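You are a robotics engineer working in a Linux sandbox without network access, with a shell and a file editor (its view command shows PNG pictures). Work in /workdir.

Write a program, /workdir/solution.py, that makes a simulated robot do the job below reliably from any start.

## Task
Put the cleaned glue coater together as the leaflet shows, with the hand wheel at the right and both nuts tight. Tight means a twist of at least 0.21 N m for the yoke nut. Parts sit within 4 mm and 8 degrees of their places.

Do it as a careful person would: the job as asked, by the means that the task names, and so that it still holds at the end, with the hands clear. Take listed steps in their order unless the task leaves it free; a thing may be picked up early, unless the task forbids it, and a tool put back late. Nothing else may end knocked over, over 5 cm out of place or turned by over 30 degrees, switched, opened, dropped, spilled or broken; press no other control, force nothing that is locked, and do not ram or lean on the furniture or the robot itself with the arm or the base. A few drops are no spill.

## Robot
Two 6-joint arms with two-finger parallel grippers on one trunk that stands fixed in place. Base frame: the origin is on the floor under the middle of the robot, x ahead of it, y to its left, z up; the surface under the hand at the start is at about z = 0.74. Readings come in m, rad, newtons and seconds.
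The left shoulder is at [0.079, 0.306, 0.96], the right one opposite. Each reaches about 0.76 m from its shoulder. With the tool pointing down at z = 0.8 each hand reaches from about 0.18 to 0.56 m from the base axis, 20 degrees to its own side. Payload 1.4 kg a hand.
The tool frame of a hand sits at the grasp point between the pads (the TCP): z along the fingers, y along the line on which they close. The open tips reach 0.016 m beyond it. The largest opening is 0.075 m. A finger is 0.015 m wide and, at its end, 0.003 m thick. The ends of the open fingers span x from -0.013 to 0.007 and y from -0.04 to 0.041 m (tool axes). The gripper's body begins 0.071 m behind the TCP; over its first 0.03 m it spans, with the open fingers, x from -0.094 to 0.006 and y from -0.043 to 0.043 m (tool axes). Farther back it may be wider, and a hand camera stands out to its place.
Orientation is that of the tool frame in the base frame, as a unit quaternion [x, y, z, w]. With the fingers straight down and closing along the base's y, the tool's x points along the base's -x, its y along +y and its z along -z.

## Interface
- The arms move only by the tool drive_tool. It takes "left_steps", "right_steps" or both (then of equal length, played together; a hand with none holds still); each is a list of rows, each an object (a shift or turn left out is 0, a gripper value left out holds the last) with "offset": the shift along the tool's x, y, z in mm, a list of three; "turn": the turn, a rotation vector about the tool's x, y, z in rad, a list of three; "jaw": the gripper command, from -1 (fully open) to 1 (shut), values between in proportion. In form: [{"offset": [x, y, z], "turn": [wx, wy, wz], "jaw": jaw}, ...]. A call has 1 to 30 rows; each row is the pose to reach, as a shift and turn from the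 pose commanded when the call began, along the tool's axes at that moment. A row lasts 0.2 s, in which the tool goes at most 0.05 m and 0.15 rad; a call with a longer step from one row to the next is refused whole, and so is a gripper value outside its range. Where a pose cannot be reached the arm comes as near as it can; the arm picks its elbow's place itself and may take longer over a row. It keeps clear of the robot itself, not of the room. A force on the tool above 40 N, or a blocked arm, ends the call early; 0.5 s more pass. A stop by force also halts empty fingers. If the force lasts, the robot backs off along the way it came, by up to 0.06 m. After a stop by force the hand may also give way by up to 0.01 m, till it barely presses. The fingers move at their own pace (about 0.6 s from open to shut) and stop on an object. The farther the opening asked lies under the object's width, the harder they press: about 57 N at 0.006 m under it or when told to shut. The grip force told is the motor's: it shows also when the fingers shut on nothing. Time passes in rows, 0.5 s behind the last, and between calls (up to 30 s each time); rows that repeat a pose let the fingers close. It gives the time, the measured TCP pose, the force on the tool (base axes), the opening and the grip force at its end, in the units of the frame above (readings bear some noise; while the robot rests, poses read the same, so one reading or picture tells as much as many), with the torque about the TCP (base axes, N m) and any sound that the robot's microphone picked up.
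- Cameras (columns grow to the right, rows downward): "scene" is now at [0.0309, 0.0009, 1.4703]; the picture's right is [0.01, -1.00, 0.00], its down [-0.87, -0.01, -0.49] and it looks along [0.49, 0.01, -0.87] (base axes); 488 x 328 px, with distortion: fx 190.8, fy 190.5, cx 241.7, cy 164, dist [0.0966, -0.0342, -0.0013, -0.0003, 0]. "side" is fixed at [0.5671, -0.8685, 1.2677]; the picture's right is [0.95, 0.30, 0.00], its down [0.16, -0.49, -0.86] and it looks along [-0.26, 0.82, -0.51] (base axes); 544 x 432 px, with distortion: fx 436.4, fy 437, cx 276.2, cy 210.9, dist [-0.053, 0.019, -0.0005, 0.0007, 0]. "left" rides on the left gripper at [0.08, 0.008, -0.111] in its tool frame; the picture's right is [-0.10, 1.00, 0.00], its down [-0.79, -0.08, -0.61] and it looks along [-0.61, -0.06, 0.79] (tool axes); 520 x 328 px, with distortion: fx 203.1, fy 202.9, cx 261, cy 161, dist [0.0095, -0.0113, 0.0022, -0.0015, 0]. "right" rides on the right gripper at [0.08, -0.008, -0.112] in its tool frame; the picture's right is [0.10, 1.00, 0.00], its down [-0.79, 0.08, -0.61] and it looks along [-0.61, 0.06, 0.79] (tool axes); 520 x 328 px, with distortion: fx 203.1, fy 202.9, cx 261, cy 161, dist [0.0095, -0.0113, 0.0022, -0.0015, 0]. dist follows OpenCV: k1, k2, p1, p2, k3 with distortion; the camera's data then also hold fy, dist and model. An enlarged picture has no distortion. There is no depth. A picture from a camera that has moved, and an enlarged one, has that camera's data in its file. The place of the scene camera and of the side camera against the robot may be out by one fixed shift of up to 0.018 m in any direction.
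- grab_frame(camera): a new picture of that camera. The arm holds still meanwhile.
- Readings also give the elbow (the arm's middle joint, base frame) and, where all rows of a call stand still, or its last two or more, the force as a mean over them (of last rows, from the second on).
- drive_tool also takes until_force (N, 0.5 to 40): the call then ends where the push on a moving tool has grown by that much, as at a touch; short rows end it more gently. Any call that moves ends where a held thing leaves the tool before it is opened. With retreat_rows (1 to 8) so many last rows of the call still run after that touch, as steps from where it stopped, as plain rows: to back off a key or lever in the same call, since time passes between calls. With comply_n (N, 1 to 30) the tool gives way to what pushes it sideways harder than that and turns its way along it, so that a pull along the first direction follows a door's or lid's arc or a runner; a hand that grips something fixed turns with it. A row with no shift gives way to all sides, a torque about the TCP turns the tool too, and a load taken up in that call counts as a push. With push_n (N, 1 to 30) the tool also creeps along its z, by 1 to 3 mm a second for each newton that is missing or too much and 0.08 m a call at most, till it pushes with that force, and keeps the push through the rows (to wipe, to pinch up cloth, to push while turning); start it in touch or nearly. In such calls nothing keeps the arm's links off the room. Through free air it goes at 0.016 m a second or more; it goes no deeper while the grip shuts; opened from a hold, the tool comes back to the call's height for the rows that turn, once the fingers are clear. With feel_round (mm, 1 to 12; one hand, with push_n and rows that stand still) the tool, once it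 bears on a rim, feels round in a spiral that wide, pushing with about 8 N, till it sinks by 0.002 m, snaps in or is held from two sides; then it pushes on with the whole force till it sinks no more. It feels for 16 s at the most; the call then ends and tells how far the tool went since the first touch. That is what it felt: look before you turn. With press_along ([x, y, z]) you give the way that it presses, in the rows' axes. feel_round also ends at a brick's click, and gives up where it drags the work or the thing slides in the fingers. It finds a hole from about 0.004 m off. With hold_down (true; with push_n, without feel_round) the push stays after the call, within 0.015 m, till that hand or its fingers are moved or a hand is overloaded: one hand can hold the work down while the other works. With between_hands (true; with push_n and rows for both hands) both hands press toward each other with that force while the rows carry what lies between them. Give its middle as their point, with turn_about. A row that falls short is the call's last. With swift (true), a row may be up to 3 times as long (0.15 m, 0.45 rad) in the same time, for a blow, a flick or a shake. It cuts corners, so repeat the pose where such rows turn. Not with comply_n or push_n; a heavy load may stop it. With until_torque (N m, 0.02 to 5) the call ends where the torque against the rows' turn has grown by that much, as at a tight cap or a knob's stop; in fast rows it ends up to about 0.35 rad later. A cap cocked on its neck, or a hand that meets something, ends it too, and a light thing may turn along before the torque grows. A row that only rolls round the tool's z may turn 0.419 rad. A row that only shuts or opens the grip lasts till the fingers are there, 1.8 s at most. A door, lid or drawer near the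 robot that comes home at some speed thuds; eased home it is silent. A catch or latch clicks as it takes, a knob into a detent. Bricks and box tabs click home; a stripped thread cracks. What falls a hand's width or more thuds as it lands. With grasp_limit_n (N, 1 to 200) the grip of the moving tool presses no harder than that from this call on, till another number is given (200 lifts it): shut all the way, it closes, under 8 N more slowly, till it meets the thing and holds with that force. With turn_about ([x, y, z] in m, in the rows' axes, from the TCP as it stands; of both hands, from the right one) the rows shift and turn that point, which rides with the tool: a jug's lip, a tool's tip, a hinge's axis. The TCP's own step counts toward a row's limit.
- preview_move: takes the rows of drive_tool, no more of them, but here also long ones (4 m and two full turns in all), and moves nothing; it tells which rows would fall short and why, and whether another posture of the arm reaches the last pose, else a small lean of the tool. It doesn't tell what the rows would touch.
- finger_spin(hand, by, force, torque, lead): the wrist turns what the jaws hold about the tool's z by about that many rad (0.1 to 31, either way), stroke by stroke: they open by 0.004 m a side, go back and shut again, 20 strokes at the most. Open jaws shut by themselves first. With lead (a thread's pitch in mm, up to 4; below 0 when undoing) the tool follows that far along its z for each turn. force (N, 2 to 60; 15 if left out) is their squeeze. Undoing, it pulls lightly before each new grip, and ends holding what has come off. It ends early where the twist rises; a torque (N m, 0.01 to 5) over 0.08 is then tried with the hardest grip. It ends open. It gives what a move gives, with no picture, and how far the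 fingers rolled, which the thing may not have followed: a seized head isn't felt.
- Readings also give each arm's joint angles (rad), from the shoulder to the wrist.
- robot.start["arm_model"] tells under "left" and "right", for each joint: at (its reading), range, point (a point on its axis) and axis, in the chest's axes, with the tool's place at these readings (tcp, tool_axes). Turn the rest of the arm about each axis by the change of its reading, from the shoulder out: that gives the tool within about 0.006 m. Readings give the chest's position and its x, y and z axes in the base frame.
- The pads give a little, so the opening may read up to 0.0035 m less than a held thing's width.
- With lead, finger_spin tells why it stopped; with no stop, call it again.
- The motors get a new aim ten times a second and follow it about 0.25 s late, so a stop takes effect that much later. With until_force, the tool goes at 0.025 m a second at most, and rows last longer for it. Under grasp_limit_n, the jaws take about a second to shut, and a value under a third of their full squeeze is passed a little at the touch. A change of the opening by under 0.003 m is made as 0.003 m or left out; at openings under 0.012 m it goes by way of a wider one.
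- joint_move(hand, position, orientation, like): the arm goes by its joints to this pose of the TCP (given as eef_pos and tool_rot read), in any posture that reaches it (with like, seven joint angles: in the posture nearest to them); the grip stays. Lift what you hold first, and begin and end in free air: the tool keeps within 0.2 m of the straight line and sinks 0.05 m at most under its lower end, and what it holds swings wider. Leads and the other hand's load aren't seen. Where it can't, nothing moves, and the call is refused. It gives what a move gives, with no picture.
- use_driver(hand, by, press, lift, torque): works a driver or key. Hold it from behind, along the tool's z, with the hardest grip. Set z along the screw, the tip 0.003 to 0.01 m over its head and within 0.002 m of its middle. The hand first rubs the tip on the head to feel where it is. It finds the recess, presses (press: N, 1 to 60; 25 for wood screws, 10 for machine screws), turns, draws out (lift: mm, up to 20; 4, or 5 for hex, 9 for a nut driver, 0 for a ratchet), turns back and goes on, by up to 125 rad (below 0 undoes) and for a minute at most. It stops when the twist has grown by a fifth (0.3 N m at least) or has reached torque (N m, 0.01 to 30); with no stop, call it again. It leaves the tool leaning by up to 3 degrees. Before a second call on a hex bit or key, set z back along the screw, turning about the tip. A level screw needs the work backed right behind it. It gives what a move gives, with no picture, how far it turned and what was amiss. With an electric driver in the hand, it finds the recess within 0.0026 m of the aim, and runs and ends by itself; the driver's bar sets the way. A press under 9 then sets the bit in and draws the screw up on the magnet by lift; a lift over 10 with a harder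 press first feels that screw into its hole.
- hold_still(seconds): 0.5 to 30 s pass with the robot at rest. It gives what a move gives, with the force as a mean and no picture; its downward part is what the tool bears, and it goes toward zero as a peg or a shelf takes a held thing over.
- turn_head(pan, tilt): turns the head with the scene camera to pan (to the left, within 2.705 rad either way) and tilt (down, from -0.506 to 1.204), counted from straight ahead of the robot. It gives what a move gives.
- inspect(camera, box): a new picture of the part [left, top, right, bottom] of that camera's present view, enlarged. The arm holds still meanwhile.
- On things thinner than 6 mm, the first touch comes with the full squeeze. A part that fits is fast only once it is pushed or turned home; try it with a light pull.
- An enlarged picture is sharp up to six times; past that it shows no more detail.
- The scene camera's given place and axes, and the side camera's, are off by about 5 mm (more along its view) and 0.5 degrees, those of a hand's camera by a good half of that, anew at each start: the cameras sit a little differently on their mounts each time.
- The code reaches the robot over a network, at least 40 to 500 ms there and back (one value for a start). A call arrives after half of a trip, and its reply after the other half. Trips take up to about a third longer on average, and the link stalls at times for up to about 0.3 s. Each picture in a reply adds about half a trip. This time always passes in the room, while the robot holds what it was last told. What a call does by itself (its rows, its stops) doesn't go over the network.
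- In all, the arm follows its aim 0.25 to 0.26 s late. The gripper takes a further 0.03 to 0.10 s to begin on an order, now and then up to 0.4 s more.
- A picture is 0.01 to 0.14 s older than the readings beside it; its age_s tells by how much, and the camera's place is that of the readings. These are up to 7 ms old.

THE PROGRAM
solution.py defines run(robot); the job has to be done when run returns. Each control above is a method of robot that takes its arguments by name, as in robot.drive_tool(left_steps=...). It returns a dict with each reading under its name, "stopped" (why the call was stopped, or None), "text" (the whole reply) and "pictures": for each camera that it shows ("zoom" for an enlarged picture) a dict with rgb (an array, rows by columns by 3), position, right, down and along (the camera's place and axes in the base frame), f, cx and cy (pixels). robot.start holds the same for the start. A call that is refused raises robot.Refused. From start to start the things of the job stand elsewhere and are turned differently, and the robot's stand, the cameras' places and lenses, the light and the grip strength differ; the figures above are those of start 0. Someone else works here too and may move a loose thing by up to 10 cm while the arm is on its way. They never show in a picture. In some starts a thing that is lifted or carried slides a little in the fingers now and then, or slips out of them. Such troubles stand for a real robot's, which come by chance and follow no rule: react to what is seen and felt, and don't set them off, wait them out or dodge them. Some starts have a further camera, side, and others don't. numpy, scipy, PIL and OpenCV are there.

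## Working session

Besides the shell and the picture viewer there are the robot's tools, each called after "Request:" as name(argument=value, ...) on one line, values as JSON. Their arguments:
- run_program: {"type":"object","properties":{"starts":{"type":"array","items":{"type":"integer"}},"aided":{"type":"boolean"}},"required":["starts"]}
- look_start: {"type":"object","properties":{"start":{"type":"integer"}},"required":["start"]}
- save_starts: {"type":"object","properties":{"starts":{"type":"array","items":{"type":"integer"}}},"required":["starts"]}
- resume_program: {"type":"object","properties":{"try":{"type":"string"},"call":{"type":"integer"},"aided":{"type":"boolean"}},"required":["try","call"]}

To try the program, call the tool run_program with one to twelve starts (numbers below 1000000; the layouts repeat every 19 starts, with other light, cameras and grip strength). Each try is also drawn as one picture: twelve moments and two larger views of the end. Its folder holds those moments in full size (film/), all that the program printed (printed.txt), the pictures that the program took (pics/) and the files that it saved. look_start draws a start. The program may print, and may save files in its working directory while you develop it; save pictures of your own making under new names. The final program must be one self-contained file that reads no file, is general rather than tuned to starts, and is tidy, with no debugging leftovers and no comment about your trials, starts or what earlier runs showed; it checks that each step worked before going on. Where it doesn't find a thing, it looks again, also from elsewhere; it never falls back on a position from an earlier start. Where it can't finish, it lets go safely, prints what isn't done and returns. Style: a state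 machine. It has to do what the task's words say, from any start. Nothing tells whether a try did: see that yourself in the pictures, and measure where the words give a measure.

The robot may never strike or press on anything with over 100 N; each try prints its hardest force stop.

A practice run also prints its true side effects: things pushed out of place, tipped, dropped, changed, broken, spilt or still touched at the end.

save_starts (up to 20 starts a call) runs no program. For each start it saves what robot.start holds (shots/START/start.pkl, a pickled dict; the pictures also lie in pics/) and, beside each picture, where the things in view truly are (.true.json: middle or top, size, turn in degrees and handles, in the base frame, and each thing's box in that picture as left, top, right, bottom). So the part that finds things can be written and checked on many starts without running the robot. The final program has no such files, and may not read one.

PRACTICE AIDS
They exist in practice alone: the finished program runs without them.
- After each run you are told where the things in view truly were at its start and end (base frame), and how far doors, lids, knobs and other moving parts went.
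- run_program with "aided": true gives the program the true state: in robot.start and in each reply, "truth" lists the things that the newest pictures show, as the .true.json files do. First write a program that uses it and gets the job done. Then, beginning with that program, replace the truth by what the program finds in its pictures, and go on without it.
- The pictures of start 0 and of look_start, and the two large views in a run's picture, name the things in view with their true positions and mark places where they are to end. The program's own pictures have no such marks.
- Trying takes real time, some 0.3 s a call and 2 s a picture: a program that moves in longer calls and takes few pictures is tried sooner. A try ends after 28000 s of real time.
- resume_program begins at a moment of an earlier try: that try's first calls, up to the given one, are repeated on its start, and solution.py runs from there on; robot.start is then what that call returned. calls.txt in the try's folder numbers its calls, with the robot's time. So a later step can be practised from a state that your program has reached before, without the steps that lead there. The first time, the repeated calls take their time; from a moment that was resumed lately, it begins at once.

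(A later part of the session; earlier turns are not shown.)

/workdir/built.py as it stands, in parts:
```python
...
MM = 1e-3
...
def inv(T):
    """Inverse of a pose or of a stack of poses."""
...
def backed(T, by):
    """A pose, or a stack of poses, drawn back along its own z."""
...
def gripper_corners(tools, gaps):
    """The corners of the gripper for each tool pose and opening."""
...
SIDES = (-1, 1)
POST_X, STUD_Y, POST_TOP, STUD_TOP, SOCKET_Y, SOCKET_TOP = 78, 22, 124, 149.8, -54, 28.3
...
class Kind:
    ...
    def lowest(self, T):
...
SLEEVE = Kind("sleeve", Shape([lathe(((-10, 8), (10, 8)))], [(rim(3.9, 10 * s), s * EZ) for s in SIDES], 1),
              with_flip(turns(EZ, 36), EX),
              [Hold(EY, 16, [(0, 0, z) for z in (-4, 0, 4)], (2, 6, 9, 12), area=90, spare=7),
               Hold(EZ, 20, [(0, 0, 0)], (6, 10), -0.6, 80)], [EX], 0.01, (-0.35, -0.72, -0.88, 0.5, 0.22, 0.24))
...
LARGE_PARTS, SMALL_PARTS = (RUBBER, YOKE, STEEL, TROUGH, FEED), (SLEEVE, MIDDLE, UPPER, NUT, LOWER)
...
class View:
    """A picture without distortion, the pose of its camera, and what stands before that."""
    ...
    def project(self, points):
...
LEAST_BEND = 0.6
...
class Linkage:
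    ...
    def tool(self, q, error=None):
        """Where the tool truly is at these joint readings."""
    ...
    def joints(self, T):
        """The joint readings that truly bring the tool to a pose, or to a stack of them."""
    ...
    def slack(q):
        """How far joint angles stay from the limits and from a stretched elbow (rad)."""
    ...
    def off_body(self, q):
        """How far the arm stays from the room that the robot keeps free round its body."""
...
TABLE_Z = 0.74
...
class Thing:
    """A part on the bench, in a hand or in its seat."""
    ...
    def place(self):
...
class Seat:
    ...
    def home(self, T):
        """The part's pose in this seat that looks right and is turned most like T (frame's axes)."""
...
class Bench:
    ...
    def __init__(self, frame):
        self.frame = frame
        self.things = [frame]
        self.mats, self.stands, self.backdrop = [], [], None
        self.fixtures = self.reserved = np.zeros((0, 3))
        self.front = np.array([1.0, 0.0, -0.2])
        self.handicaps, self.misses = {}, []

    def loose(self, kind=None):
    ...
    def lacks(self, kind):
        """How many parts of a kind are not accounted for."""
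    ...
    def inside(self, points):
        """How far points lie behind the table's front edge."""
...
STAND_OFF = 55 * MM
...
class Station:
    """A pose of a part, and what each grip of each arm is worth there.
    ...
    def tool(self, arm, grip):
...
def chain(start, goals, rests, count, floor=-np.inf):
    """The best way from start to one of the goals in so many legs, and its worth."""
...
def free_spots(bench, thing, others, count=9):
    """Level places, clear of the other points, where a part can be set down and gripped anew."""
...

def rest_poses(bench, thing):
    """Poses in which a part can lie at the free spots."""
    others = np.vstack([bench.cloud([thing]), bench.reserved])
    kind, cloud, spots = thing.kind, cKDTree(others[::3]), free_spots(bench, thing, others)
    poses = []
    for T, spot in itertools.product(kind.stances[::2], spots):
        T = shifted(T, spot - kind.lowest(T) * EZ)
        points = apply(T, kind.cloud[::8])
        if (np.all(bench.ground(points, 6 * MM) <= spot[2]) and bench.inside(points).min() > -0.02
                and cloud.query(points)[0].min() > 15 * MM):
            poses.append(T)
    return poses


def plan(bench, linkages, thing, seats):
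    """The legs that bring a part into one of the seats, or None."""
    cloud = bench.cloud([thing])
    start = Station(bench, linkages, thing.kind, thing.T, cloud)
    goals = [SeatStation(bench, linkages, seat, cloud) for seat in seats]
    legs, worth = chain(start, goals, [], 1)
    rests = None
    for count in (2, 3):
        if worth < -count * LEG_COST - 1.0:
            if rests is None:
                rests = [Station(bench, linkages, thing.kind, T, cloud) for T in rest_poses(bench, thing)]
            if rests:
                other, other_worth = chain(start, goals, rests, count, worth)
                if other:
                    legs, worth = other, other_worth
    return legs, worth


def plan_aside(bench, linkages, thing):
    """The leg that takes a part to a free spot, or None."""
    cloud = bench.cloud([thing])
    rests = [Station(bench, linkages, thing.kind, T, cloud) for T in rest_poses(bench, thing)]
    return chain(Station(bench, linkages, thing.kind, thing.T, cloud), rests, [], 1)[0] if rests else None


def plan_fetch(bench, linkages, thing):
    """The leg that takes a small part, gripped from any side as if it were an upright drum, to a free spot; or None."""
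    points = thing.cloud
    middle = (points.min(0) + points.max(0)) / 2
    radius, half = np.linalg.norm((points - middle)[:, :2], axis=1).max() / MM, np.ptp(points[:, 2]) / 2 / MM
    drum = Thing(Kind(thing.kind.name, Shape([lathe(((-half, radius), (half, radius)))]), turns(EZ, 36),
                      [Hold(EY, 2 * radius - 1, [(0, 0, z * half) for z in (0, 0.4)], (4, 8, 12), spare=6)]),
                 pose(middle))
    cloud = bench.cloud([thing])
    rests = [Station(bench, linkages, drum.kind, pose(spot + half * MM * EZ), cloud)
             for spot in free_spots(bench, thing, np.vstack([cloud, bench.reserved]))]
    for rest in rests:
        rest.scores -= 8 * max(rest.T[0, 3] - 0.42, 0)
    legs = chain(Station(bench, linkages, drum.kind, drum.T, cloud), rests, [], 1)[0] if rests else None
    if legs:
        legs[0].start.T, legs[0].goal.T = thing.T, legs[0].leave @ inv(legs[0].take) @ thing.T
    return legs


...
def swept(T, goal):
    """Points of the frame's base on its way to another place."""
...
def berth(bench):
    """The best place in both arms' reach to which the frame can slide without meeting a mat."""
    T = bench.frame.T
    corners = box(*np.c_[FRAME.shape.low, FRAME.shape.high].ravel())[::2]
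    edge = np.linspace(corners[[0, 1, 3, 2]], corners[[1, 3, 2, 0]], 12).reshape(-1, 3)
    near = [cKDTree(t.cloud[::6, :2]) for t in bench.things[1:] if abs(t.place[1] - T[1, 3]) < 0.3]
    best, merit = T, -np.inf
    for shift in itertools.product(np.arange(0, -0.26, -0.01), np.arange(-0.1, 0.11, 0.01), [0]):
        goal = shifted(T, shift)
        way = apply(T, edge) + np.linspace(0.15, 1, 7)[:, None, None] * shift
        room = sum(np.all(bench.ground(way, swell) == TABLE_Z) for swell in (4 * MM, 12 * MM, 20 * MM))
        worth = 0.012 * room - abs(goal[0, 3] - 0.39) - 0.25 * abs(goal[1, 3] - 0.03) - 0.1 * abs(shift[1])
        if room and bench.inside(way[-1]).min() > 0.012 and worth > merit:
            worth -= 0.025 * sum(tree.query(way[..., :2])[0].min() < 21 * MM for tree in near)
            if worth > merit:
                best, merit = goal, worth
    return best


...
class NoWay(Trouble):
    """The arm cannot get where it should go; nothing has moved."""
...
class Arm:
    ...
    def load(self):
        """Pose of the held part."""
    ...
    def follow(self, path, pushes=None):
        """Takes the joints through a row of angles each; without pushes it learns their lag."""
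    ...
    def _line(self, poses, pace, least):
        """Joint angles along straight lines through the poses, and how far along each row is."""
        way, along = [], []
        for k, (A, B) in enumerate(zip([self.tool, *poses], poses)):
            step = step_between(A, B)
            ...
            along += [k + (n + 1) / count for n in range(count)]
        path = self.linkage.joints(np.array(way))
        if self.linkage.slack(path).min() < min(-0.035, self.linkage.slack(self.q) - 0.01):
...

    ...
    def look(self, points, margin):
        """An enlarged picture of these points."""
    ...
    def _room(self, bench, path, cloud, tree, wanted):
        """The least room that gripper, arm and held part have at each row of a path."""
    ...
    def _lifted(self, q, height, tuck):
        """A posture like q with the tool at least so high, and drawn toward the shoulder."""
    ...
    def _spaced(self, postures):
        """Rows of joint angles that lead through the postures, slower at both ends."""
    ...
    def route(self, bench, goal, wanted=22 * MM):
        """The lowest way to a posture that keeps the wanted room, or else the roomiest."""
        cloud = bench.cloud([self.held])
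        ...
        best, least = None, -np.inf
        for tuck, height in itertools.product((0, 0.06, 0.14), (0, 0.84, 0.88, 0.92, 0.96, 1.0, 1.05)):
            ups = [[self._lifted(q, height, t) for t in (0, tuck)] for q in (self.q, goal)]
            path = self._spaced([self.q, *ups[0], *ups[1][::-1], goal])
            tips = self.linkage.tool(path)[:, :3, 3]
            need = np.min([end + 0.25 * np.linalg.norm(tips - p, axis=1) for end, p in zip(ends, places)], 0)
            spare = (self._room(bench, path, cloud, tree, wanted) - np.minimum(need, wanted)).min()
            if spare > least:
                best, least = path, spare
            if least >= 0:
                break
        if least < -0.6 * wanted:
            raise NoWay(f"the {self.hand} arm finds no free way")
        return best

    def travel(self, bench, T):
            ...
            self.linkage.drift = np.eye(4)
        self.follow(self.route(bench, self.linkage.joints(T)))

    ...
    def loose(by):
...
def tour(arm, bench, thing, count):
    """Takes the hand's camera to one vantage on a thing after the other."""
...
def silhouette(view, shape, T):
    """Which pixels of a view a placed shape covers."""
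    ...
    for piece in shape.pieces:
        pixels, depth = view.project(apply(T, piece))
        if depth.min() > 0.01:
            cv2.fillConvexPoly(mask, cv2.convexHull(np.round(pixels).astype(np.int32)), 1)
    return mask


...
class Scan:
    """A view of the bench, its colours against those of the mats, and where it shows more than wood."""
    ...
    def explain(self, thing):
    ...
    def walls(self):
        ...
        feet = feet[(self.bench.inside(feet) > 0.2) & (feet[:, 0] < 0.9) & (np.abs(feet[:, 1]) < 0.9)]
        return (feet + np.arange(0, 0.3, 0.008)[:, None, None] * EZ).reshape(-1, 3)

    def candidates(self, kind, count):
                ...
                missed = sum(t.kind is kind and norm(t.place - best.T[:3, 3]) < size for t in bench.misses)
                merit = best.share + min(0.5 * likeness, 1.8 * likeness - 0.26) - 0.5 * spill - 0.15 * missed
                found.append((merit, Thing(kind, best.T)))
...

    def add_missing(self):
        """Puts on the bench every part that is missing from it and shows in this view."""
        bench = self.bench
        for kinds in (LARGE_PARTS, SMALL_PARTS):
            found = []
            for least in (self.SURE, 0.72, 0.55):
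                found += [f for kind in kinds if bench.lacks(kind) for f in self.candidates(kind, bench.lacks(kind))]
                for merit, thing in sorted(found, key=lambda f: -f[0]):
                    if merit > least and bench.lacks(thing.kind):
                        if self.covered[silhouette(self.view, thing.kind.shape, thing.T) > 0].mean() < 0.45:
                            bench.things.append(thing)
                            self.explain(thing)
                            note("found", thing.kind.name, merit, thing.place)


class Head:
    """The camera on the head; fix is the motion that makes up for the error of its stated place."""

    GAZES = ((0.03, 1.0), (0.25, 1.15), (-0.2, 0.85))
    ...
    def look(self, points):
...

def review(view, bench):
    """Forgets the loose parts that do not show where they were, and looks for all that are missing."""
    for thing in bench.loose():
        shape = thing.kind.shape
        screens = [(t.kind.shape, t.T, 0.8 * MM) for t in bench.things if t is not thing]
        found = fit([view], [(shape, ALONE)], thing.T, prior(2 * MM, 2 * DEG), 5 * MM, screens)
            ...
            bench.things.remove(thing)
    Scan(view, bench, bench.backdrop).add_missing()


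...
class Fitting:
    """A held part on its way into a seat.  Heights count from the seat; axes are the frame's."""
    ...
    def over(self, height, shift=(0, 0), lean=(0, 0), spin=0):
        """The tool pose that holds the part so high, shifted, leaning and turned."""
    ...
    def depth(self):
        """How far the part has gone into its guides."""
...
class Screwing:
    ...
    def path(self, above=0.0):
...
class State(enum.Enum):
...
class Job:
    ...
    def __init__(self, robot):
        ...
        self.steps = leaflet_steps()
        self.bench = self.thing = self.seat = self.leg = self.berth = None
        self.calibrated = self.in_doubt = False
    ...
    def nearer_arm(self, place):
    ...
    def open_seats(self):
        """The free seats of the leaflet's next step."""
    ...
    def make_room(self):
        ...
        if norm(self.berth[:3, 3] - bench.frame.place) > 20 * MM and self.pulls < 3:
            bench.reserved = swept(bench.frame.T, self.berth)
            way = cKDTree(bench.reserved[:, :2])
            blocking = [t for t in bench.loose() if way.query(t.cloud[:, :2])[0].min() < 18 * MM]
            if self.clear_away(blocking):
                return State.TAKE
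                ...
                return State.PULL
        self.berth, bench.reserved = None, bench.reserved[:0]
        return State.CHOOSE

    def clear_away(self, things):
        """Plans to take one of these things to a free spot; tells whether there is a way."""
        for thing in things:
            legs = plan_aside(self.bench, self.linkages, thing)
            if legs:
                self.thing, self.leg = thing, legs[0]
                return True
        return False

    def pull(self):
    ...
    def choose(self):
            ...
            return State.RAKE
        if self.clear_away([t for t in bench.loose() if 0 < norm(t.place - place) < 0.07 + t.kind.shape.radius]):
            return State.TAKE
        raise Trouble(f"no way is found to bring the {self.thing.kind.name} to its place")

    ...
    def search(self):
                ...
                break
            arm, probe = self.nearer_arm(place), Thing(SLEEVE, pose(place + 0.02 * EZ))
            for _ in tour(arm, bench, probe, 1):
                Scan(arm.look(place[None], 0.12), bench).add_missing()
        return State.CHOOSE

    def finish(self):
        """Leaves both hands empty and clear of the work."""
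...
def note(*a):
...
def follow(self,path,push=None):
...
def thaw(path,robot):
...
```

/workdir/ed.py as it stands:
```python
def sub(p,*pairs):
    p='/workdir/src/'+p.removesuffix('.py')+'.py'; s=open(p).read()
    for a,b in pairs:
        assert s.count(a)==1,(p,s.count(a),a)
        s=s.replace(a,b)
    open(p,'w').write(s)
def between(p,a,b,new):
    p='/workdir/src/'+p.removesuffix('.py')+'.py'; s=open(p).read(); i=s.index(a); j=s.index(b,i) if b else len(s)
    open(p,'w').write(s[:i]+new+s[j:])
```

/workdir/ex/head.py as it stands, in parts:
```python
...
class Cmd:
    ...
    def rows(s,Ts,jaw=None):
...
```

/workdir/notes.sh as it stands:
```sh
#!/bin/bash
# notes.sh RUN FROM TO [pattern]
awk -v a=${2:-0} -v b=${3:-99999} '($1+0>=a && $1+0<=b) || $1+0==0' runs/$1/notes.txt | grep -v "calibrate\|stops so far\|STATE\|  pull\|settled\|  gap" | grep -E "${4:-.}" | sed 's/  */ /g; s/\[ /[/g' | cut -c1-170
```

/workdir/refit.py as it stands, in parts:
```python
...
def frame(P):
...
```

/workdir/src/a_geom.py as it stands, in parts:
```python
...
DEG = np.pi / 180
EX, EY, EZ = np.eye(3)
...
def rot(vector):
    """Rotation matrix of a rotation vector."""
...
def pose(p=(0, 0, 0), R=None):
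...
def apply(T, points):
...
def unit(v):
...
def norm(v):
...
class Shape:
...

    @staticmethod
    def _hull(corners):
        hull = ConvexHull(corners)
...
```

```bash
cd /workdir; ./notes.sh 032_start51 0 18 "middle|found" | head -40; ./notes.sh 032_start51 499 534 | awk '!/candidate/ || $5>0.35'; cat detall.sh; cat det.py | head -40; python3 - <<'EOF'
import sys; sys.path.insert(0,'/workdir')
from view import *
rgb,f,c,T,tr=pickle.load(open('runs/032_start51/pano.pkl','rb'))
v=View({'rgb':rgb,'f':f,'cx':c[0],'cy':c[1]},T)
p=v.project(np.array([0.408,-0.359,0.77]))[0].astype(int)
job,st,_=thaw('runs/032_start51/ck_18.pkl',None)
sc=Scan(v,job.bench)
a=rgb[p[1]-100:p[1]+100,p[0]-130:p[0]+130]; o=(sc.odd*255).astype(np.uint8)[p[1]-100:p[1]+100,p[0]-130:p[0]+130]
cv2.imwrite('v/a.png',cv2.resize(np.hstack([a[...,::-1],np.dstack([o]*3)]),None,fx=2,fy=2))
EOF
```

```text
18 found yoke 1.16 [0.689 0.31 0.761]
18 found trough 1.04 [0.411 0.396 0.759]
18 found rubber roller 1.0 [0.615 0.314 0.777]
18 found feed table 1.09 [0.433 0.189 0.773]
18 found steel roller 0.95 [0.535 0.308 0.776]
18 candidate middle bearing 0.69 0.59 0.35 0.16 [0.407 -0.274 0.77 ]
18 candidate middle bearing 0.38 0.62 0.31 0.78 [0.408 -0.359 0.77 ]
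18 candidate middle bearing 0.24 0.42 0.15 0.36 [0.396 -0.4 0.762]
18 candidate middle bearing 0.34 0.27 0.23 0.1 [0.692 -0.375 0.77 ]
18 candidate middle bearing 0.42 0.34 0.19 0.01 [0.581 -0.413 0.762]
18 found sleeve 1.21 [0.506 -0.292 0.759]
18 found sleeve 1.17 [0.468 -0.416 0.759]
18 found nut 1.03 [0.689 -0.242 0.757]
18 found lower bearing 0.97 [0.527 -0.154 0.757]
18 found upper bearing 0.96 [0.586 -0.409 0.761]
18 found lower bearing 0.95 [0.552 -0.243 0.757]
18 candidate middle bearing 0.39 0.62 0.31 0.78 [0.408 -0.359 0.77 ]
18 candidate middle bearing 0.69 0.59 0.35 0.16 [0.407 -0.274 0.77 ]
18 candidate middle bearing 0.25 0.43 0.15 0.36 [0.396 -0.4 0.762]
18 candidate middle bearing 0.33 0.25 0.2 0.05 [0.715 -0.381 0.759]
18 candidate middle bearing 0.17 0.26 0.18 0.31 [0.418 -0.42 0.759]
18 found nut 0.94 [0.711 -0.387 0.757]
18 found upper bearing 0.81 [0.412 -0.416 0.761]
18 candidate middle bearing 0.69 0.6 0.35 0.16 [0.407 -0.274 0.77 ]
18 candidate middle bearing 0.4 0.62 0.31 0.75 [0.408 -0.359 0.77 ]
18 candidate middle bearing 0.19 0.42 0.15 0.46 [0.39 -0.305 0.762]
18 candidate middle bearing 0.05 0.3 0.02 0.05 [0.55 -0.057 0.775]
18 candidate middle bearing 0.14 0.15 0.14 0.0 [0.673 -0.233 0.759]
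18 found middle bearing 0.69 [0.407 -0.274 0.77 ]
499 TRUE middle bearing [78. 1. 65.] 0.0 0
499 TROUBLE no middle bearing is in sight
515 follow frame 0.74 [1. 0. 0.2 0.1 -0. 0.2]
515 candidate middle bearing 0.55 0.63 0.37 0.53 [0.408 -0.359 0.77 ]
515 candidate middle bearing 0.44 0.33 0.31 0.1 [0.791 -0.018 0.75 ]
515 candidate middle bearing 0.54 0.61 0.38 0.53 [0.408 -0.359 0.77 ]
515 candidate middle bearing 0.47 0.27 0.42 0.01 [0.791 0.007 0.75 ]
534 TROUBLE no middle bearing is in sight
(OMP_NUM_THREADS=1 python3 det.py -v 0 1 4 9 11 18 21 22 24 > /tmp/d1 2>&1 &  OMP_NUM_THREADS=1 python3 det.py -v 25 26 27 29 31 32 33 34 35 > /tmp/d2 2>&1; wait); cat /tmp/d1 /tmp/d2 | grep -v -E "candidate|spot frame| mat " | awk '/found/{m=0; for(i=1;i<=NF;i++) if($i ~ /^[01]\.[0-9]+$/){m=$i;break}; if(m<0.75) printf "%s %s; ",$3,m; next} {print}'
from pans import *
import dev
verbose='-v' in sys.argv; want=[int(a) for a in sys.argv[1:] if a.isdigit()]
if verbose: LOG['f']=sys.stdout
for s,v,tr in panos():
    if want and s not in want: continue
    t0=time.time(); F=spot0(v)
    if F is None: print(s,'NO FRAME'); continue
    b=Bench(Thing(FRAME,F)); b.mats=spot_mats(v,F); t1=time.time()
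    sc=Scan(v,b); b.front=sc.table_edge(); sc.add_missing(); W=sc.walls(); t2=time.time()
    TF=tp([t for t in tr if t['name']=='coater frame'][0])[1]; M=F@inv(level(TF))
    out=[]
    for t in tr:
        k=KINDS.get(t['name'])
        if k in (None,FRAME): continue
        e=[norm(apply(x.T,(k.shape.low+k.shape.high)/2)-apply(M,np.array(t['centre'])))/MM for x in b.things if x.kind is k]
        if min(e,default=99)>7: out.append(f"{t['name']} {min(e,default=99):.0f} at {t['centre']} tilt {t['tilt']}")
    print(s,'frame %.1f deg'%(wrap(yaw_of(F)-yaw_of(TF))/DEG),'front %.0f mm %.1f deg'%(1000*b.inside(b.mats[0][:3,3]),(np.arctan2(b.front[1],b.front[0])-yaw_of(b.mats[0]))/DEG),len(b.things),'t %.0f %.0f'%(t1-t0,t2-t1),out,flush=True)
    im=draw(v,[(t.kind.shape,t.T) for t in b.things]+[(MAT,m) for m in b.mats],1)
    for p in v.project(W[W[:,2]<.745])[0]: cv2.circle(im,tuple(p.astype(int)),3,(0,0,255),-1)
    y=np.array([-.5,.5]); L=v.project(np.c_[(-b.front[2]-b.front[1]*y)/b.front[0],y,[.74,.74]])[0].astype(int); cv2.line(im,tuple(L[0]),tuple(L[1]),(255,0,0),2)
    cv2.imwrite(f'v/det{s}.png',im); cv2.imwrite(f'v/odd{s}.png',(sc.odd*255).astype(np.uint8))
```

View /workdir/v/a.png

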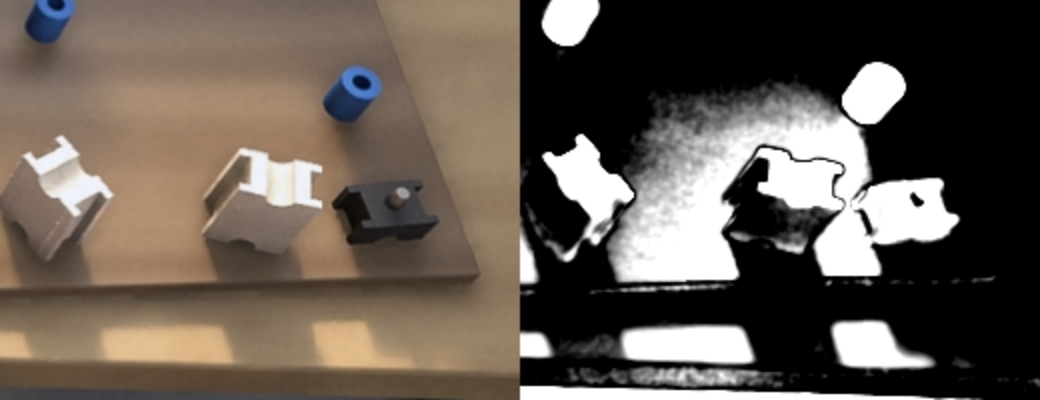

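```bash
cd /workdir; ./notes.sh 032_start51 516 534 | awk '{print $1,$5,$6,$7,$8,$9,$10,$11}' | head -50 | column -c 200; ls runs/032_start51/pics | awk -F_ '$1>515 && $1<535' | grep png | tr '\n' ' '; cat mont.py; cat > /tmp/t8.py <<'EOF'
import sys; sys.path.insert(0,'/workdir')
from view import *
for run,ck in (('032_start40',316),('032_start40',874)):
    job,st,_=thaw(f'runs/{run}/ck_{ck}.pkl',None)
    a=job.arm; leg=job.leg; b=job.bench
    print(st,a.q,a.linkage.slack(a.q),a.tool[:3,3],a.held and a.held.kind.name,a.gap,a.opening)
    if a.held:
        F=Fitting.__new__(Fitting); seat=leg.goal.seat; F.arm,F.bench,F.seat=a,job.bench,seat
        F.at=seat.home(inv(job.bench.frame.T)@leg.leave@a.grip); F.foot=np.r_[F.at[:2,3],seat.kind.lowest(F.at)]
        T=F.over(seat.clear)
    else: T=backed(leg.take,STAND_OFF); a.opening=leg.opening
    goal=a.linkage.joints(T); print(goal)
    cloud = b.cloud([a.held]); tree = cKDTree(cloud[::2]); wanted=22*MM
    ends = a._room(b, [a.q, goal], cloud, tree, wanted) - 1.5 * MM; print(ends)
    for tuck, height in itertools.product((0, 0.06, 0.14), (0, 0.88, 0.96, 1.05)):
        ups = [[a._lifted(q, height, t) for t in (0, tuck)] for q in (a.q, goal)]
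        path = a._spaced([a.q, *ups[0], *ups[1][::-1], goal]); tips = a.linkage.tool(path)[:, :3, 3]
        room=a._room(b, path, cloud, tree, wanted); k=room.argmin()
        print(tuck,height,k,len(path),room[k],tips[k],a.linkage.off_body(path)[k])
EOF
OMP_NUM_THREADS=1 python3 /tmp/t8.py
```

```text
521_zoom.png 522_zoom.png 524_zoom.png 525_zoom.png 532_zoom.png 533_zoom.png import sys, cv2, numpy as np
def mont(files, out, cols=2, scale=1.0):
    ims=[cv2.imread(f) if isinstance(f,str) else f for f in files]
    ims=[cv2.resize(i,None,fx=scale,fy=scale,interpolation=cv2.INTER_CUBIC if scale>1 else cv2.INTER_AREA) for i in ims]
    h=max(i.shape[0] for i in ims); w=max(i.shape[1] for i in ims)
    rows=(len(ims)+cols-1)//cols
    M=np.zeros((rows*h,cols*w,3),np.uint8)
    for k,i in enumerate(ims):
        r,c=divmod(k,cols); M[r*h:r*h+i.shape[0],c*w:c*w+i.shape[1]]=i
    cv2.imwrite(out,M)
if __name__=='__main__':
    mont(sys.argv[4:],sys.argv[1],int(sys.argv[2]),float(sys.argv[3]))
State.RECOVER [ 0.817  0.254  2.794 -0.969  1.844 -0.405] 0.2603923500307279 [ 0.332 -0.087  0.837] None 0.0297 0.038000000000000006
[-0.619  1.011  1.067  1.356  1.479  0.414]
[0.024 0.013]
0 0 16 28 -0.0022547070402652025 [ 0.463 -0.34   0.769] 0.15649456582361415
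0 0.88 24 30 0.006172490036071211 [ 0.403 -0.508  0.873] 0.18303470590478138
0 0.96 30 36 -0.005727231473759947 [ 0.429 -0.526  0.872] 0.2015091569088131
0 1.05 35 40 0.0005990678414998091 [ 0.414 -0.515  0.857] 0.18668516698282103
0.06 0 4 34 -0.007352625626728764 [ 0.29  -0.118  0.842] -0.007349751306432711
0.06 0.88 7 36 -0.013509263468510734 [ 0.285 -0.124  0.88 ] -0.01350306580286929
0.06 0.96 36 42 -0.005727231473759947 [ 0.429 -0.526  0.872] 0.2015091569088131
0.06 1.05 40 45 0.0005990678414998091 [ 0.414 -0.515  0.857] 0.18668516698282103
0.14 0 8 38 -0.012113317187130719 [ 0.277 -0.087  0.925] -0.012108923476213253
0.14 0.88 14 45 -0.007622574425616407 [ 0.233 -0.152  0.935] -0.007621331040645312
0.14 0.96 46 52 -0.005727231473759947 [ 0.429 -0.526  0.872] 0.2015091569088131
0.14 1.05 46 51 0.0005990678414998091 [ 0.414 -0.515  0.857] 0.18668516698282103
State.RECOVER [-0.103  1.162  1.018  0.183  1.277 -0.292] 0.29128604754296583 [ 0.687 -0.329  0.785] nut 0.0289 0.0
[ 0.76   0.473  1.67   0.224  1.117 -0.393]
[0.005 0.013]
0 0 6 26 -0.025233918396140847 [ 0.665 -0.216  0.819] 0.2157988727981
0 0.88 8 28 -0.012000000104308128 [ 0.67  -0.239  0.891] 0.22553188843883543
0 0.96 12 32 -0.008500000461935997 [ 0.66  -0.21   0.965] 0.23082460228777746
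0 1.05 14 36 -0.0012783365091308951 [ 0.626 -0.207  1.037] 0.24508325049319105
0.06 0 9 32 0.001611360672333704 [ 0.617 -0.269  0.805] 0.23168148379977532
0.06 0.88 12 34 0.00321588189368871 [ 0.614 -0.266  0.888] 0.252926678918746
0.06 0.96 16 39 0.003318353953837035 [ 0.614 -0.266  0.963] 0.25988398411854907
0.06 1.05 0 40 0.006000000052154064 [ 0.687 -0.329  0.785] 0.19866295814141982
0.14 0 22 37 -0.0016686785794303913 [ 0.403 -0.071  0.891] 0.1321556020709411
0.14 0.88 0 39 0.006000000052154064 [ 0.687 -0.329  0.785] 0.19866295814141982
0.14 0.96 0 44 0.006000000052154064 [ 0.687 -0.329  0.785] 0.19866295814141982
0.14 1.05 0 46 0.006000000052154064 [ 0.687 -0.329  0.785] 0.19866295814141982bash: column: command not found
```

```bash
cd /workdir; cat > /tmp/t8.py <<'EOF'
import sys; sys.path.insert(0,'/workdir')
from view import *
job,st,_=thaw(f'runs/032_start40/ck_874.pkl',None); b=job.bench
rgb,f,c,T,tr=pickle.load(open('runs/032_start40/pano.pkl','rb'))
v=View({'rgb':rgb,'f':f,'cx':c[0],'cy':c[1]},T); im=rgb[...,::-1].copy()
W=b.fixtures
for p in v.project(W[W[:,2]<.745])[0]: cv2.circle(im,tuple(p.astype(int)),4,(0,0,255),-1)
im=cv2.resize(im,None,fx=0.6,fy=0.6,interpolation=cv2.INTER_AREA)
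h=[cv2.imread(f'runs/032_start51/pics/{n}_zoom.png') for n in (524,532,533)]
h=np.hstack([cv2.resize(i,(im.shape[1]//3,im.shape[1]//3*328//520)) for i in h])
cv2.imwrite('v/a.png',np.vstack([im[:,:h.shape[1]],h]))
EOF
OMP_NUM_THREADS=1 python3 /tmp/t8.py; ./notes.sh 032_start51 516 534 | wc -l
```

```text
1
```

View /workdir/v/a.png

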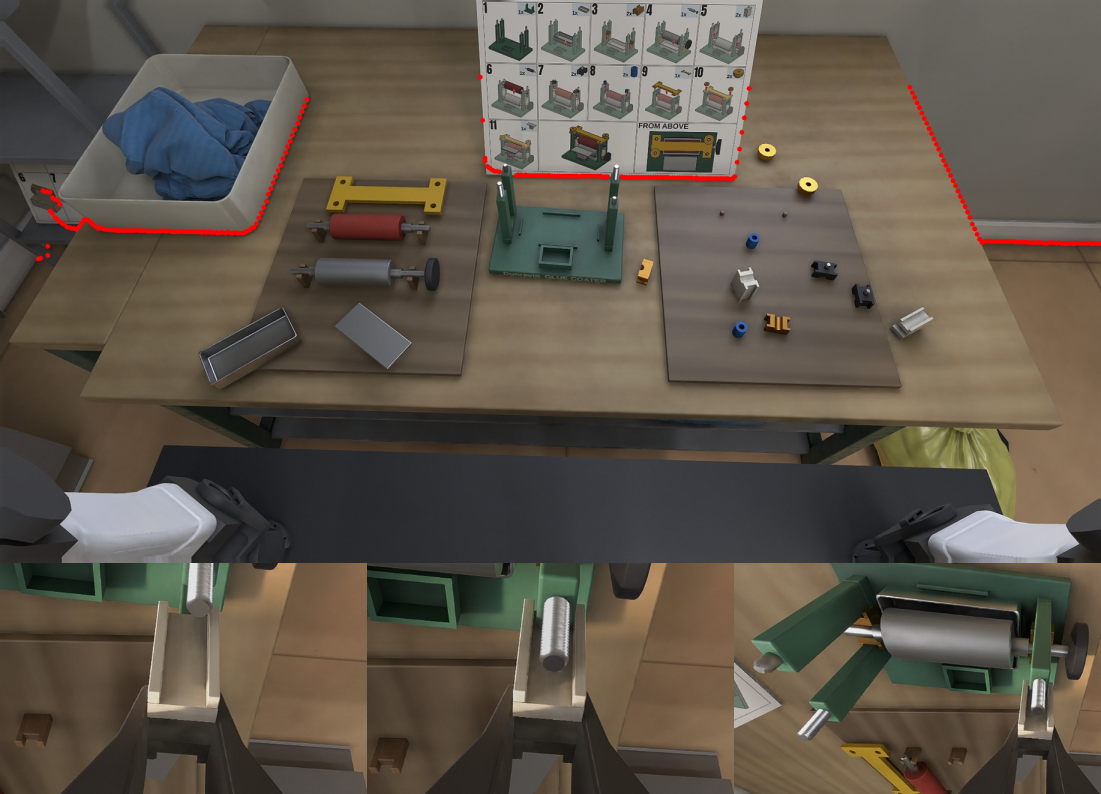

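```bash
cd /workdir; sed -n 514,536p runs/032_start51/calls.txt | cut -c1-110; ./notes.sh 032_start51 515 536 | cut -c1-100; grep -n "^5[123][0-9] " runs/032_start51/notes.txt | tail -8
```

```text
514 1094.2 s inspect
515 1094.6 s inspect
516 1113.0 s drive_tool
517 1113.2 s inspect
518 1119.6 s drive_tool
519 1125.9 s drive_tool
520 1126.2 s inspect
521 1132.6 s drive_tool
522 1132.8 s inspect
523 1138.7 s drive_tool
524 1138.9 s inspect
525 1145.7 s drive_tool
526 1150.8 s drive_tool
527 1151.0 s inspect
528 1156.1 s drive_tool
529 1156.4 s inspect
530 1162.8 s drive_tool
531 1168.1 s drive_tool
532 1168.3 s inspect
533 1172.2 s drive_tool
534 1172.4 s inspect
535 1173.8 s drive_tool
536 1175.8 s drive_tool
515 follow frame 0.74 [1. 0. 0.2 0.1 -0. 0.2]
515 candidate middle bearing 0.55 0.63 0.37 0.53 [0.408 -0.359 0.77 ]
515 candidate middle bearing 0.35 0.43 0.15 0.17 [0.396 -0.4 0.762]
515 candidate middle bearing 0.44 0.33 0.31 0.1 [0.791 -0.018 0.75 ]
515 candidate middle bearing -0.12 0.09 0.05 0.06 [0.652 0.045 0.756]
515 candidate middle bearing 0.54 0.61 0.38 0.53 [0.408 -0.359 0.77 ]
515 candidate middle bearing 0.31 0.34 0.13 0.0 [0.621 -0.112 0.754]
515 candidate middle bearing 0.3 0.35 0.12 0.0 [0.548 -0.116 0.754]
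515 candidate middle bearing 0.32 0.35 0.13 0.0 [0.576 -0.115 0.755]
515 candidate middle bearing 0.47 0.27 0.42 0.01 [0.791 0.007 0.75 ]
515 candidate middle bearing 0.31 0.35 0.12 0.0 [0.63 -0.111 0.755]
515 candidate middle bearing 0.19 0.2 0.14 0.0 [0.656 -0.228 0.77 ]
515 candidate middle bearing 0.31 0.36 0.12 0.0 [0.547 -0.116 0.755]
534 TROUBLE no middle bearing is in sight
403:515   candidate middle bearing 0.31 0.35 0.12 0.0 [ 0.63  -0.111  0.755]
404:515   candidate middle bearing 0.19 0.2 0.14 0.0 [ 0.656 -0.228  0.77 ]
405:515   candidate middle bearing 0.31 0.36 0.12 0.0 [ 0.547 -0.116  0.755]
406:534 STATE CHOOSE
407:534 TROUBLE no middle bearing is in sight
408:534 STATE RECOVER
409:536 STATE CHOOSE
410:536 STATE SEARCH
```

```bash
cd /workdir; cp -r src src_032; cat > /tmp/e4.py <<'EOF'
import sys; sys.path.insert(0,'/workdir')
from ed import *
sub('h_survey',
('''        pixels, depth = view.project(apply(T, piece))
        if depth.min() > 0.01:
            cv2.fillConvexPoly(mask, cv2.convexHull(np.round(pixels).astype(np.int32)), 1)
''','''        points = apply(T, piece)
        ahead = (points - view.eye) @ view.T[:3, 2] - 0.02
        a, b = np.nonzero((ahead[:, None] > 0) & (ahead < 0))
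        cuts = points[a] + (points[b] - points[a]) * (ahead[a] / (ahead[a] - ahead[b]))[:, None]
        if ahead.max() > 0:
            pixels = view.project(np.vstack([points[ahead > 0], cuts]))[0]
            cv2.fillConvexPoly(mask, cv2.convexHull(np.round(pixels).astype(np.int32)), 1)
'''),
('''        return (feet + np.arange''','''        x, y, _ = (feet - self.view.eye).T
        bearing, distance = np.arctan2(y, x), np.hypot(x, y)
        hidden = (np.abs(bearing[:, None] - bearing) < 2.5 * DEG) & (distance[:, None] > distance + 0.06)
        feet = feet[~hidden.any(1)]
        return (feet + np.arange'''),
('- 0.5 * spill - 0.15 * missed','- 0.5 * min(spill, 0.4) - 0.15 * missed'),
('''        """Puts on the bench every part that is missing from it and shows in this view."""
        bench = self.bench
''','''        """Puts on the bench every missing part that shows in this view; gives the candidates and their merits."""
        bench, found = self.bench, []
'''),
('''        for kinds in (LARGE_PARTS, SMALL_PARTS):
            found = []
''','''        for kinds in (LARGE_PARTS, SMALL_PARTS):
'''),
('''                    if merit > least and bench.lacks(thing.kind):
''','''                    if merit > least and thing.kind in kinds and bench.lacks(thing.kind):
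'''),
('''                            note("found", thing.kind.name, merit, thing.place)
''','''                            note("found", thing.kind.name, merit, thing.place)
        return [(merit, thing) for merit, thing in found if self.is_new(thing)]

    def is_new(self, thing):
        return self.covered[silhouette(self.view, thing.kind.shape, thing.T) > 0].mean() < 0.45
'''),
('''                    if merit > least and thing.kind in kinds and bench.lacks(thing.kind):
                        if self.covered[silhouette(self.view, thing.kind.shape, thing.T) > 0].mean() < 0.45:
                            bench.things.append(thing)
                            self.explain(thing)
                            note("found", thing.kind.name, merit, thing.place)
''','''                    if merit > least and thing.kind in kinds and bench.lacks(thing.kind) and self.is_new(thing):
                        bench.things.append(thing)
                        self.explain(thing)
                        note("found", thing.kind.name, merit, thing.place)
'''),
('''and shows in this view; gives the candidates and their merits."""''' if 0 else '''gives the candidates and their merits."""''','''gives the doubtful candidates too."""'''),
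('''and looks for all that are missing."""''','''and looks for all that are missing.

    Gives the candidates that stay doubtful, with their merit.
    """'''),
('''    Scan(view, bench, bench.backdrop).add_missing()''','''    return Scan(view, bench, bench.backdrop).add_missing()'''))
sub('j_job',
('''        review(view, bench)
        self.in_doubt, seats = False, self.open_seats()
''','''        suspects = review(view, bench)
        self.in_doubt, seats = False, self.open_seats()
'''),
('''                break
            arm, probe = self.nearer_arm(place), Thing(SLEEVE, pose(place + 0.02 * EZ))
            for _ in tour(arm, bench, probe, 1):
                Scan(arm.look(place[None], 0.12), bench).add_missing()
        return State.CHOOSE
''','''                return State.CHOOSE
            arm, probe = self.nearer_arm(place), Thing(SLEEVE, pose(place + 0.02 * EZ))
            for _ in tour(arm, bench, probe, 1):
                suspects += Scan(arm.look(place[None], 0.12), bench).add_missing()
        suspects = [s for s in suspects if s[1].kind is seats[0].kind]
        if bench.loose(seats[0].kind) or not suspects:
            return State.CHOOSE
        self.thing = max(suspects, key=lambda s: s[0])[1]
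        bench.things.append(self.thing)
        return State.INSPECT
'''))
sub('d_reach',
('''    @staticmethod
    def slack(q):''','''    def joints_near(self, T):
        """The same; but where the elbow would be too straight, the tool leans outward by a few degrees."""
        q = self.joints(T)
        if q[2] >= LEAST_BEND:
            return q
        axis = unit(np.cross(self.shoulder - T[:3, 3], T[:3, 2]))
        leaning = self.joints(np.array([pose(T[:3, 3], rot(axis * a * DEG) @ T[:3, :3]) for a in np.arange(0, 4, 0.1)]))
        return next((q for q in leaning if q[2] >= LEAST_BEND), leaning[-1])

    @staticmethod
    def slack(q):'''),
)
sub('f_arm',
('path = self.linkage.joints(np.array(way))','path = np.array([self.linkage.joints_near(T) for T in way])'),
('self.follow(self.route(bench, self.linkage.joints(T)))','self.follow(self.route(bench, self.linkage.joints_near(T)))'),
('''        """The lowest way to a posture that keeps the wanted room, or else the roomiest."""''',
 '''        """The lowest way to a posture that keeps the wanted room, or else the roomiest, in shorter rows."""'''),
('''        for tuck, height in itertools.product((0, 0.06, 0.14), (0, 0.84, 0.88, 0.92, 0.96, 1.0, 1.05)):
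            ups = [[self._lifted(q, height, t) for t in (0, tuck)] for q in (self.q, goal)]
''','''        tucks = ((0,), (0, 0.06), (0, 0.14), (0.06,), (0.14,))
        for tuck, height in itertools.product(tucks, (0, 0.84, 0.88, 0.92, 0.96, 1.0, 1.05)):
            ups = [[self._lifted(q, height, t) for t in tuck] for q in (self.q, goal)]
'''),
('''            spare = (self._room(bench, path, cloud, tree, wanted) - np.minimum(need, wanted)).min()
            if spare > least:
                best, least = path, spare
            if least >= 0:
                break
        if least < -0.6 * wanted:
            raise NoWay(f"the {self.hand} arm finds no free way")
        return best
''','''            room = self._room(bench, path, cloud, tree, wanted)
            spare = (room - np.minimum(need, wanted)).min()
            if spare >= 0:
                return path
            if spare > least and (spare > -0.6 * wanted or room.min() > min(ends.min(), 0.2 * wanted)):
                best, least = path, spare
        if best is None:
            raise NoWay(f"the {self.hand} arm finds no free way")
        return np.linspace(best[:-1], best[1:], 3, axis=1)[:, 1:].reshape(-1, 6)
'''))
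sub('e_plan',
('''        if room and bench.inside(way[-1]).min() > 0.012 and worth > merit:
''','''        posts = apply(goal, np.outer(SIDES, POST_X * MM * EX))
        if room and bench.inside(way[-1]).min() > -0.02 and bench.inside(posts).min() > 0.032 and worth > merit:
'''),
('''def plan_aside(''','''def obstacles(bench, linkages, thing, seats):
    """The loose parts without which there would be a way to bring a part to a seat, and the room that it needs."""
    others = [t for t in bench.loose() if t is not thing]
    bare = copy.copy(bench)
    bare.things = [t for t in bench.things if t not in others]
    needed = [np.zeros((0, 3))]
    for leg in plan(bare, linkages, thing, seats)[0] or ():
        tools = np.array([backed(T, by) for T in (leg.take, leg.leave) for by in (0, STAND_OFF)])
        needed += [gripper_corners(tools, leg.opening).reshape(-1, 3), apply(leg.goal.T, thing.kind.cloud)]
    needed = np.vstack(needed)
    tree = cKDTree(needed)
    gaps = [tree.query(t.cloud)[0].min() for t in others]
    return [others[k] for k in np.argsort(gaps) if gaps[k] < 0.05], needed[needed[:, 2] < TABLE_Z + 0.08]


def plan_aside('''))
sub('j_job',
('''        if self.clear_away([t for t in bench.loose() if 0 < norm(t.place - place) < 0.07 + t.kind.shape.radius]):
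            return State.TAKE
''','''        if self.clear_away(*obstacles(bench, self.linkages, self.thing, seats)):
            return State.TAKE
'''),
('''    def clear_away(self, things):
        """Plans to take one of these things to a free spot; tells whether there is a way."""
        for thing in things:
            legs = plan_aside(self.bench, self.linkages, thing)
''','''    def clear_away(self, things, reserved):
        """Plans to take one of these things to a free spot off the reserved points; tells whether there is a way."""
        for thing in things:
            legs = plan_aside(self.bench, self.linkages, thing, reserved)
'''),
('''            bench.reserved = swept(bench.frame.T, self.berth)
            way = cKDTree(bench.reserved[:, :2])
''','''            reserved = swept(bench.frame.T, self.berth)
            way = cKDTree(reserved[:, :2])
'''),
('self.clear_away(blocking)','self.clear_away(blocking, reserved)'),
('self.berth, bench.reserved = None, bench.reserved[:0]','self.berth = None'))
sub('e_plan',
('''def rest_poses(bench, thing):
    """Poses in which a part can lie at the free spots."""
    others = np.vstack([bench.cloud([thing]), bench.reserved])
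''','''def rest_poses(bench, thing, reserved=()):
    """Poses in which a part can lie at the free spots."""
    others = np.vstack([bench.cloud([thing]), np.reshape(reserved, (-1, 3))])
'''),
('def plan_aside(bench, linkages, thing):','def plan_aside(bench, linkages, thing, reserved):'),
('''    rests = [Station(bench, linkages, thing.kind, T, cloud) for T in rest_poses(bench, thing)]
    return chain(Station''','''    rests = [Station(bench, linkages, thing.kind, T, cloud) for T in rest_poses(bench, thing, reserved)]
    return chain(Station'''),
('free_spots(bench, thing, np.vstack([cloud, bench.reserved]))','free_spots(bench, thing, cloud)'))
sub('d_reach',('self.fixtures = self.reserved = np.zeros((0, 3))','self.fixtures = np.zeros((0, 3))'))
EOF
python3 /tmp/e4.py; head -22 src/a_geom.py; grep -n "reserved" src/*.py | wc -l; cat lg.py | head -20; ls runs/032_start51/pics | tail -12
```

```text
"""Puts the glue coater together as its leaflet shows.

Every part is known by its shape alone.  The head camera finds the parts, a
hand's camera measures each one before it is gripped and again, against the
frame, before it is fitted.  A state machine takes the leaflet's steps in
order and checks each of them in a picture.
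"""
import enum
import itertools
import types

import cv2
import numpy as np
from scipy.spatial import ConvexHull, cKDTree
from scipy.spatial.transform import Rotation

MM = 1e-3
DEG = np.pi / 180
EX, EY, EZ = np.eye(3)


# ---------------------------------------------------------------- poses
10
import pickle,sys,cv2
from mont import mont
def load(run):
    import glob
    return pickle.load(open(glob.glob(f'/workdir/runs/{run:03d}_*/log.pkl')[0],'rb'))
def pic(L,i): return list(L[i][2]['pictures'].values())[0]
def bgr(p): return cv2.cvtColor(p['rgb'],cv2.COLOR_RGB2BGR)
if __name__=='__main__':
    L=load(int(sys.argv[1])); ims=[]
    for i in sys.argv[5:]:
        im=bgr(pic(L,int(i))); cv2.putText(im,i,(3,14),0,0.5,(0,255,255),1); ims.append(im)
    mont(ims,sys.argv[2],int(sys.argv[3]),float(sys.argv[4]))
678_zoom.json
678_zoom.png
681_zoom.json
681_zoom.png
684_zoom.json
684_zoom.png
686_zoom.json
686_zoom.png
689_zoom.json
689_zoom.png
691_zoom.json
691_zoom.png
```

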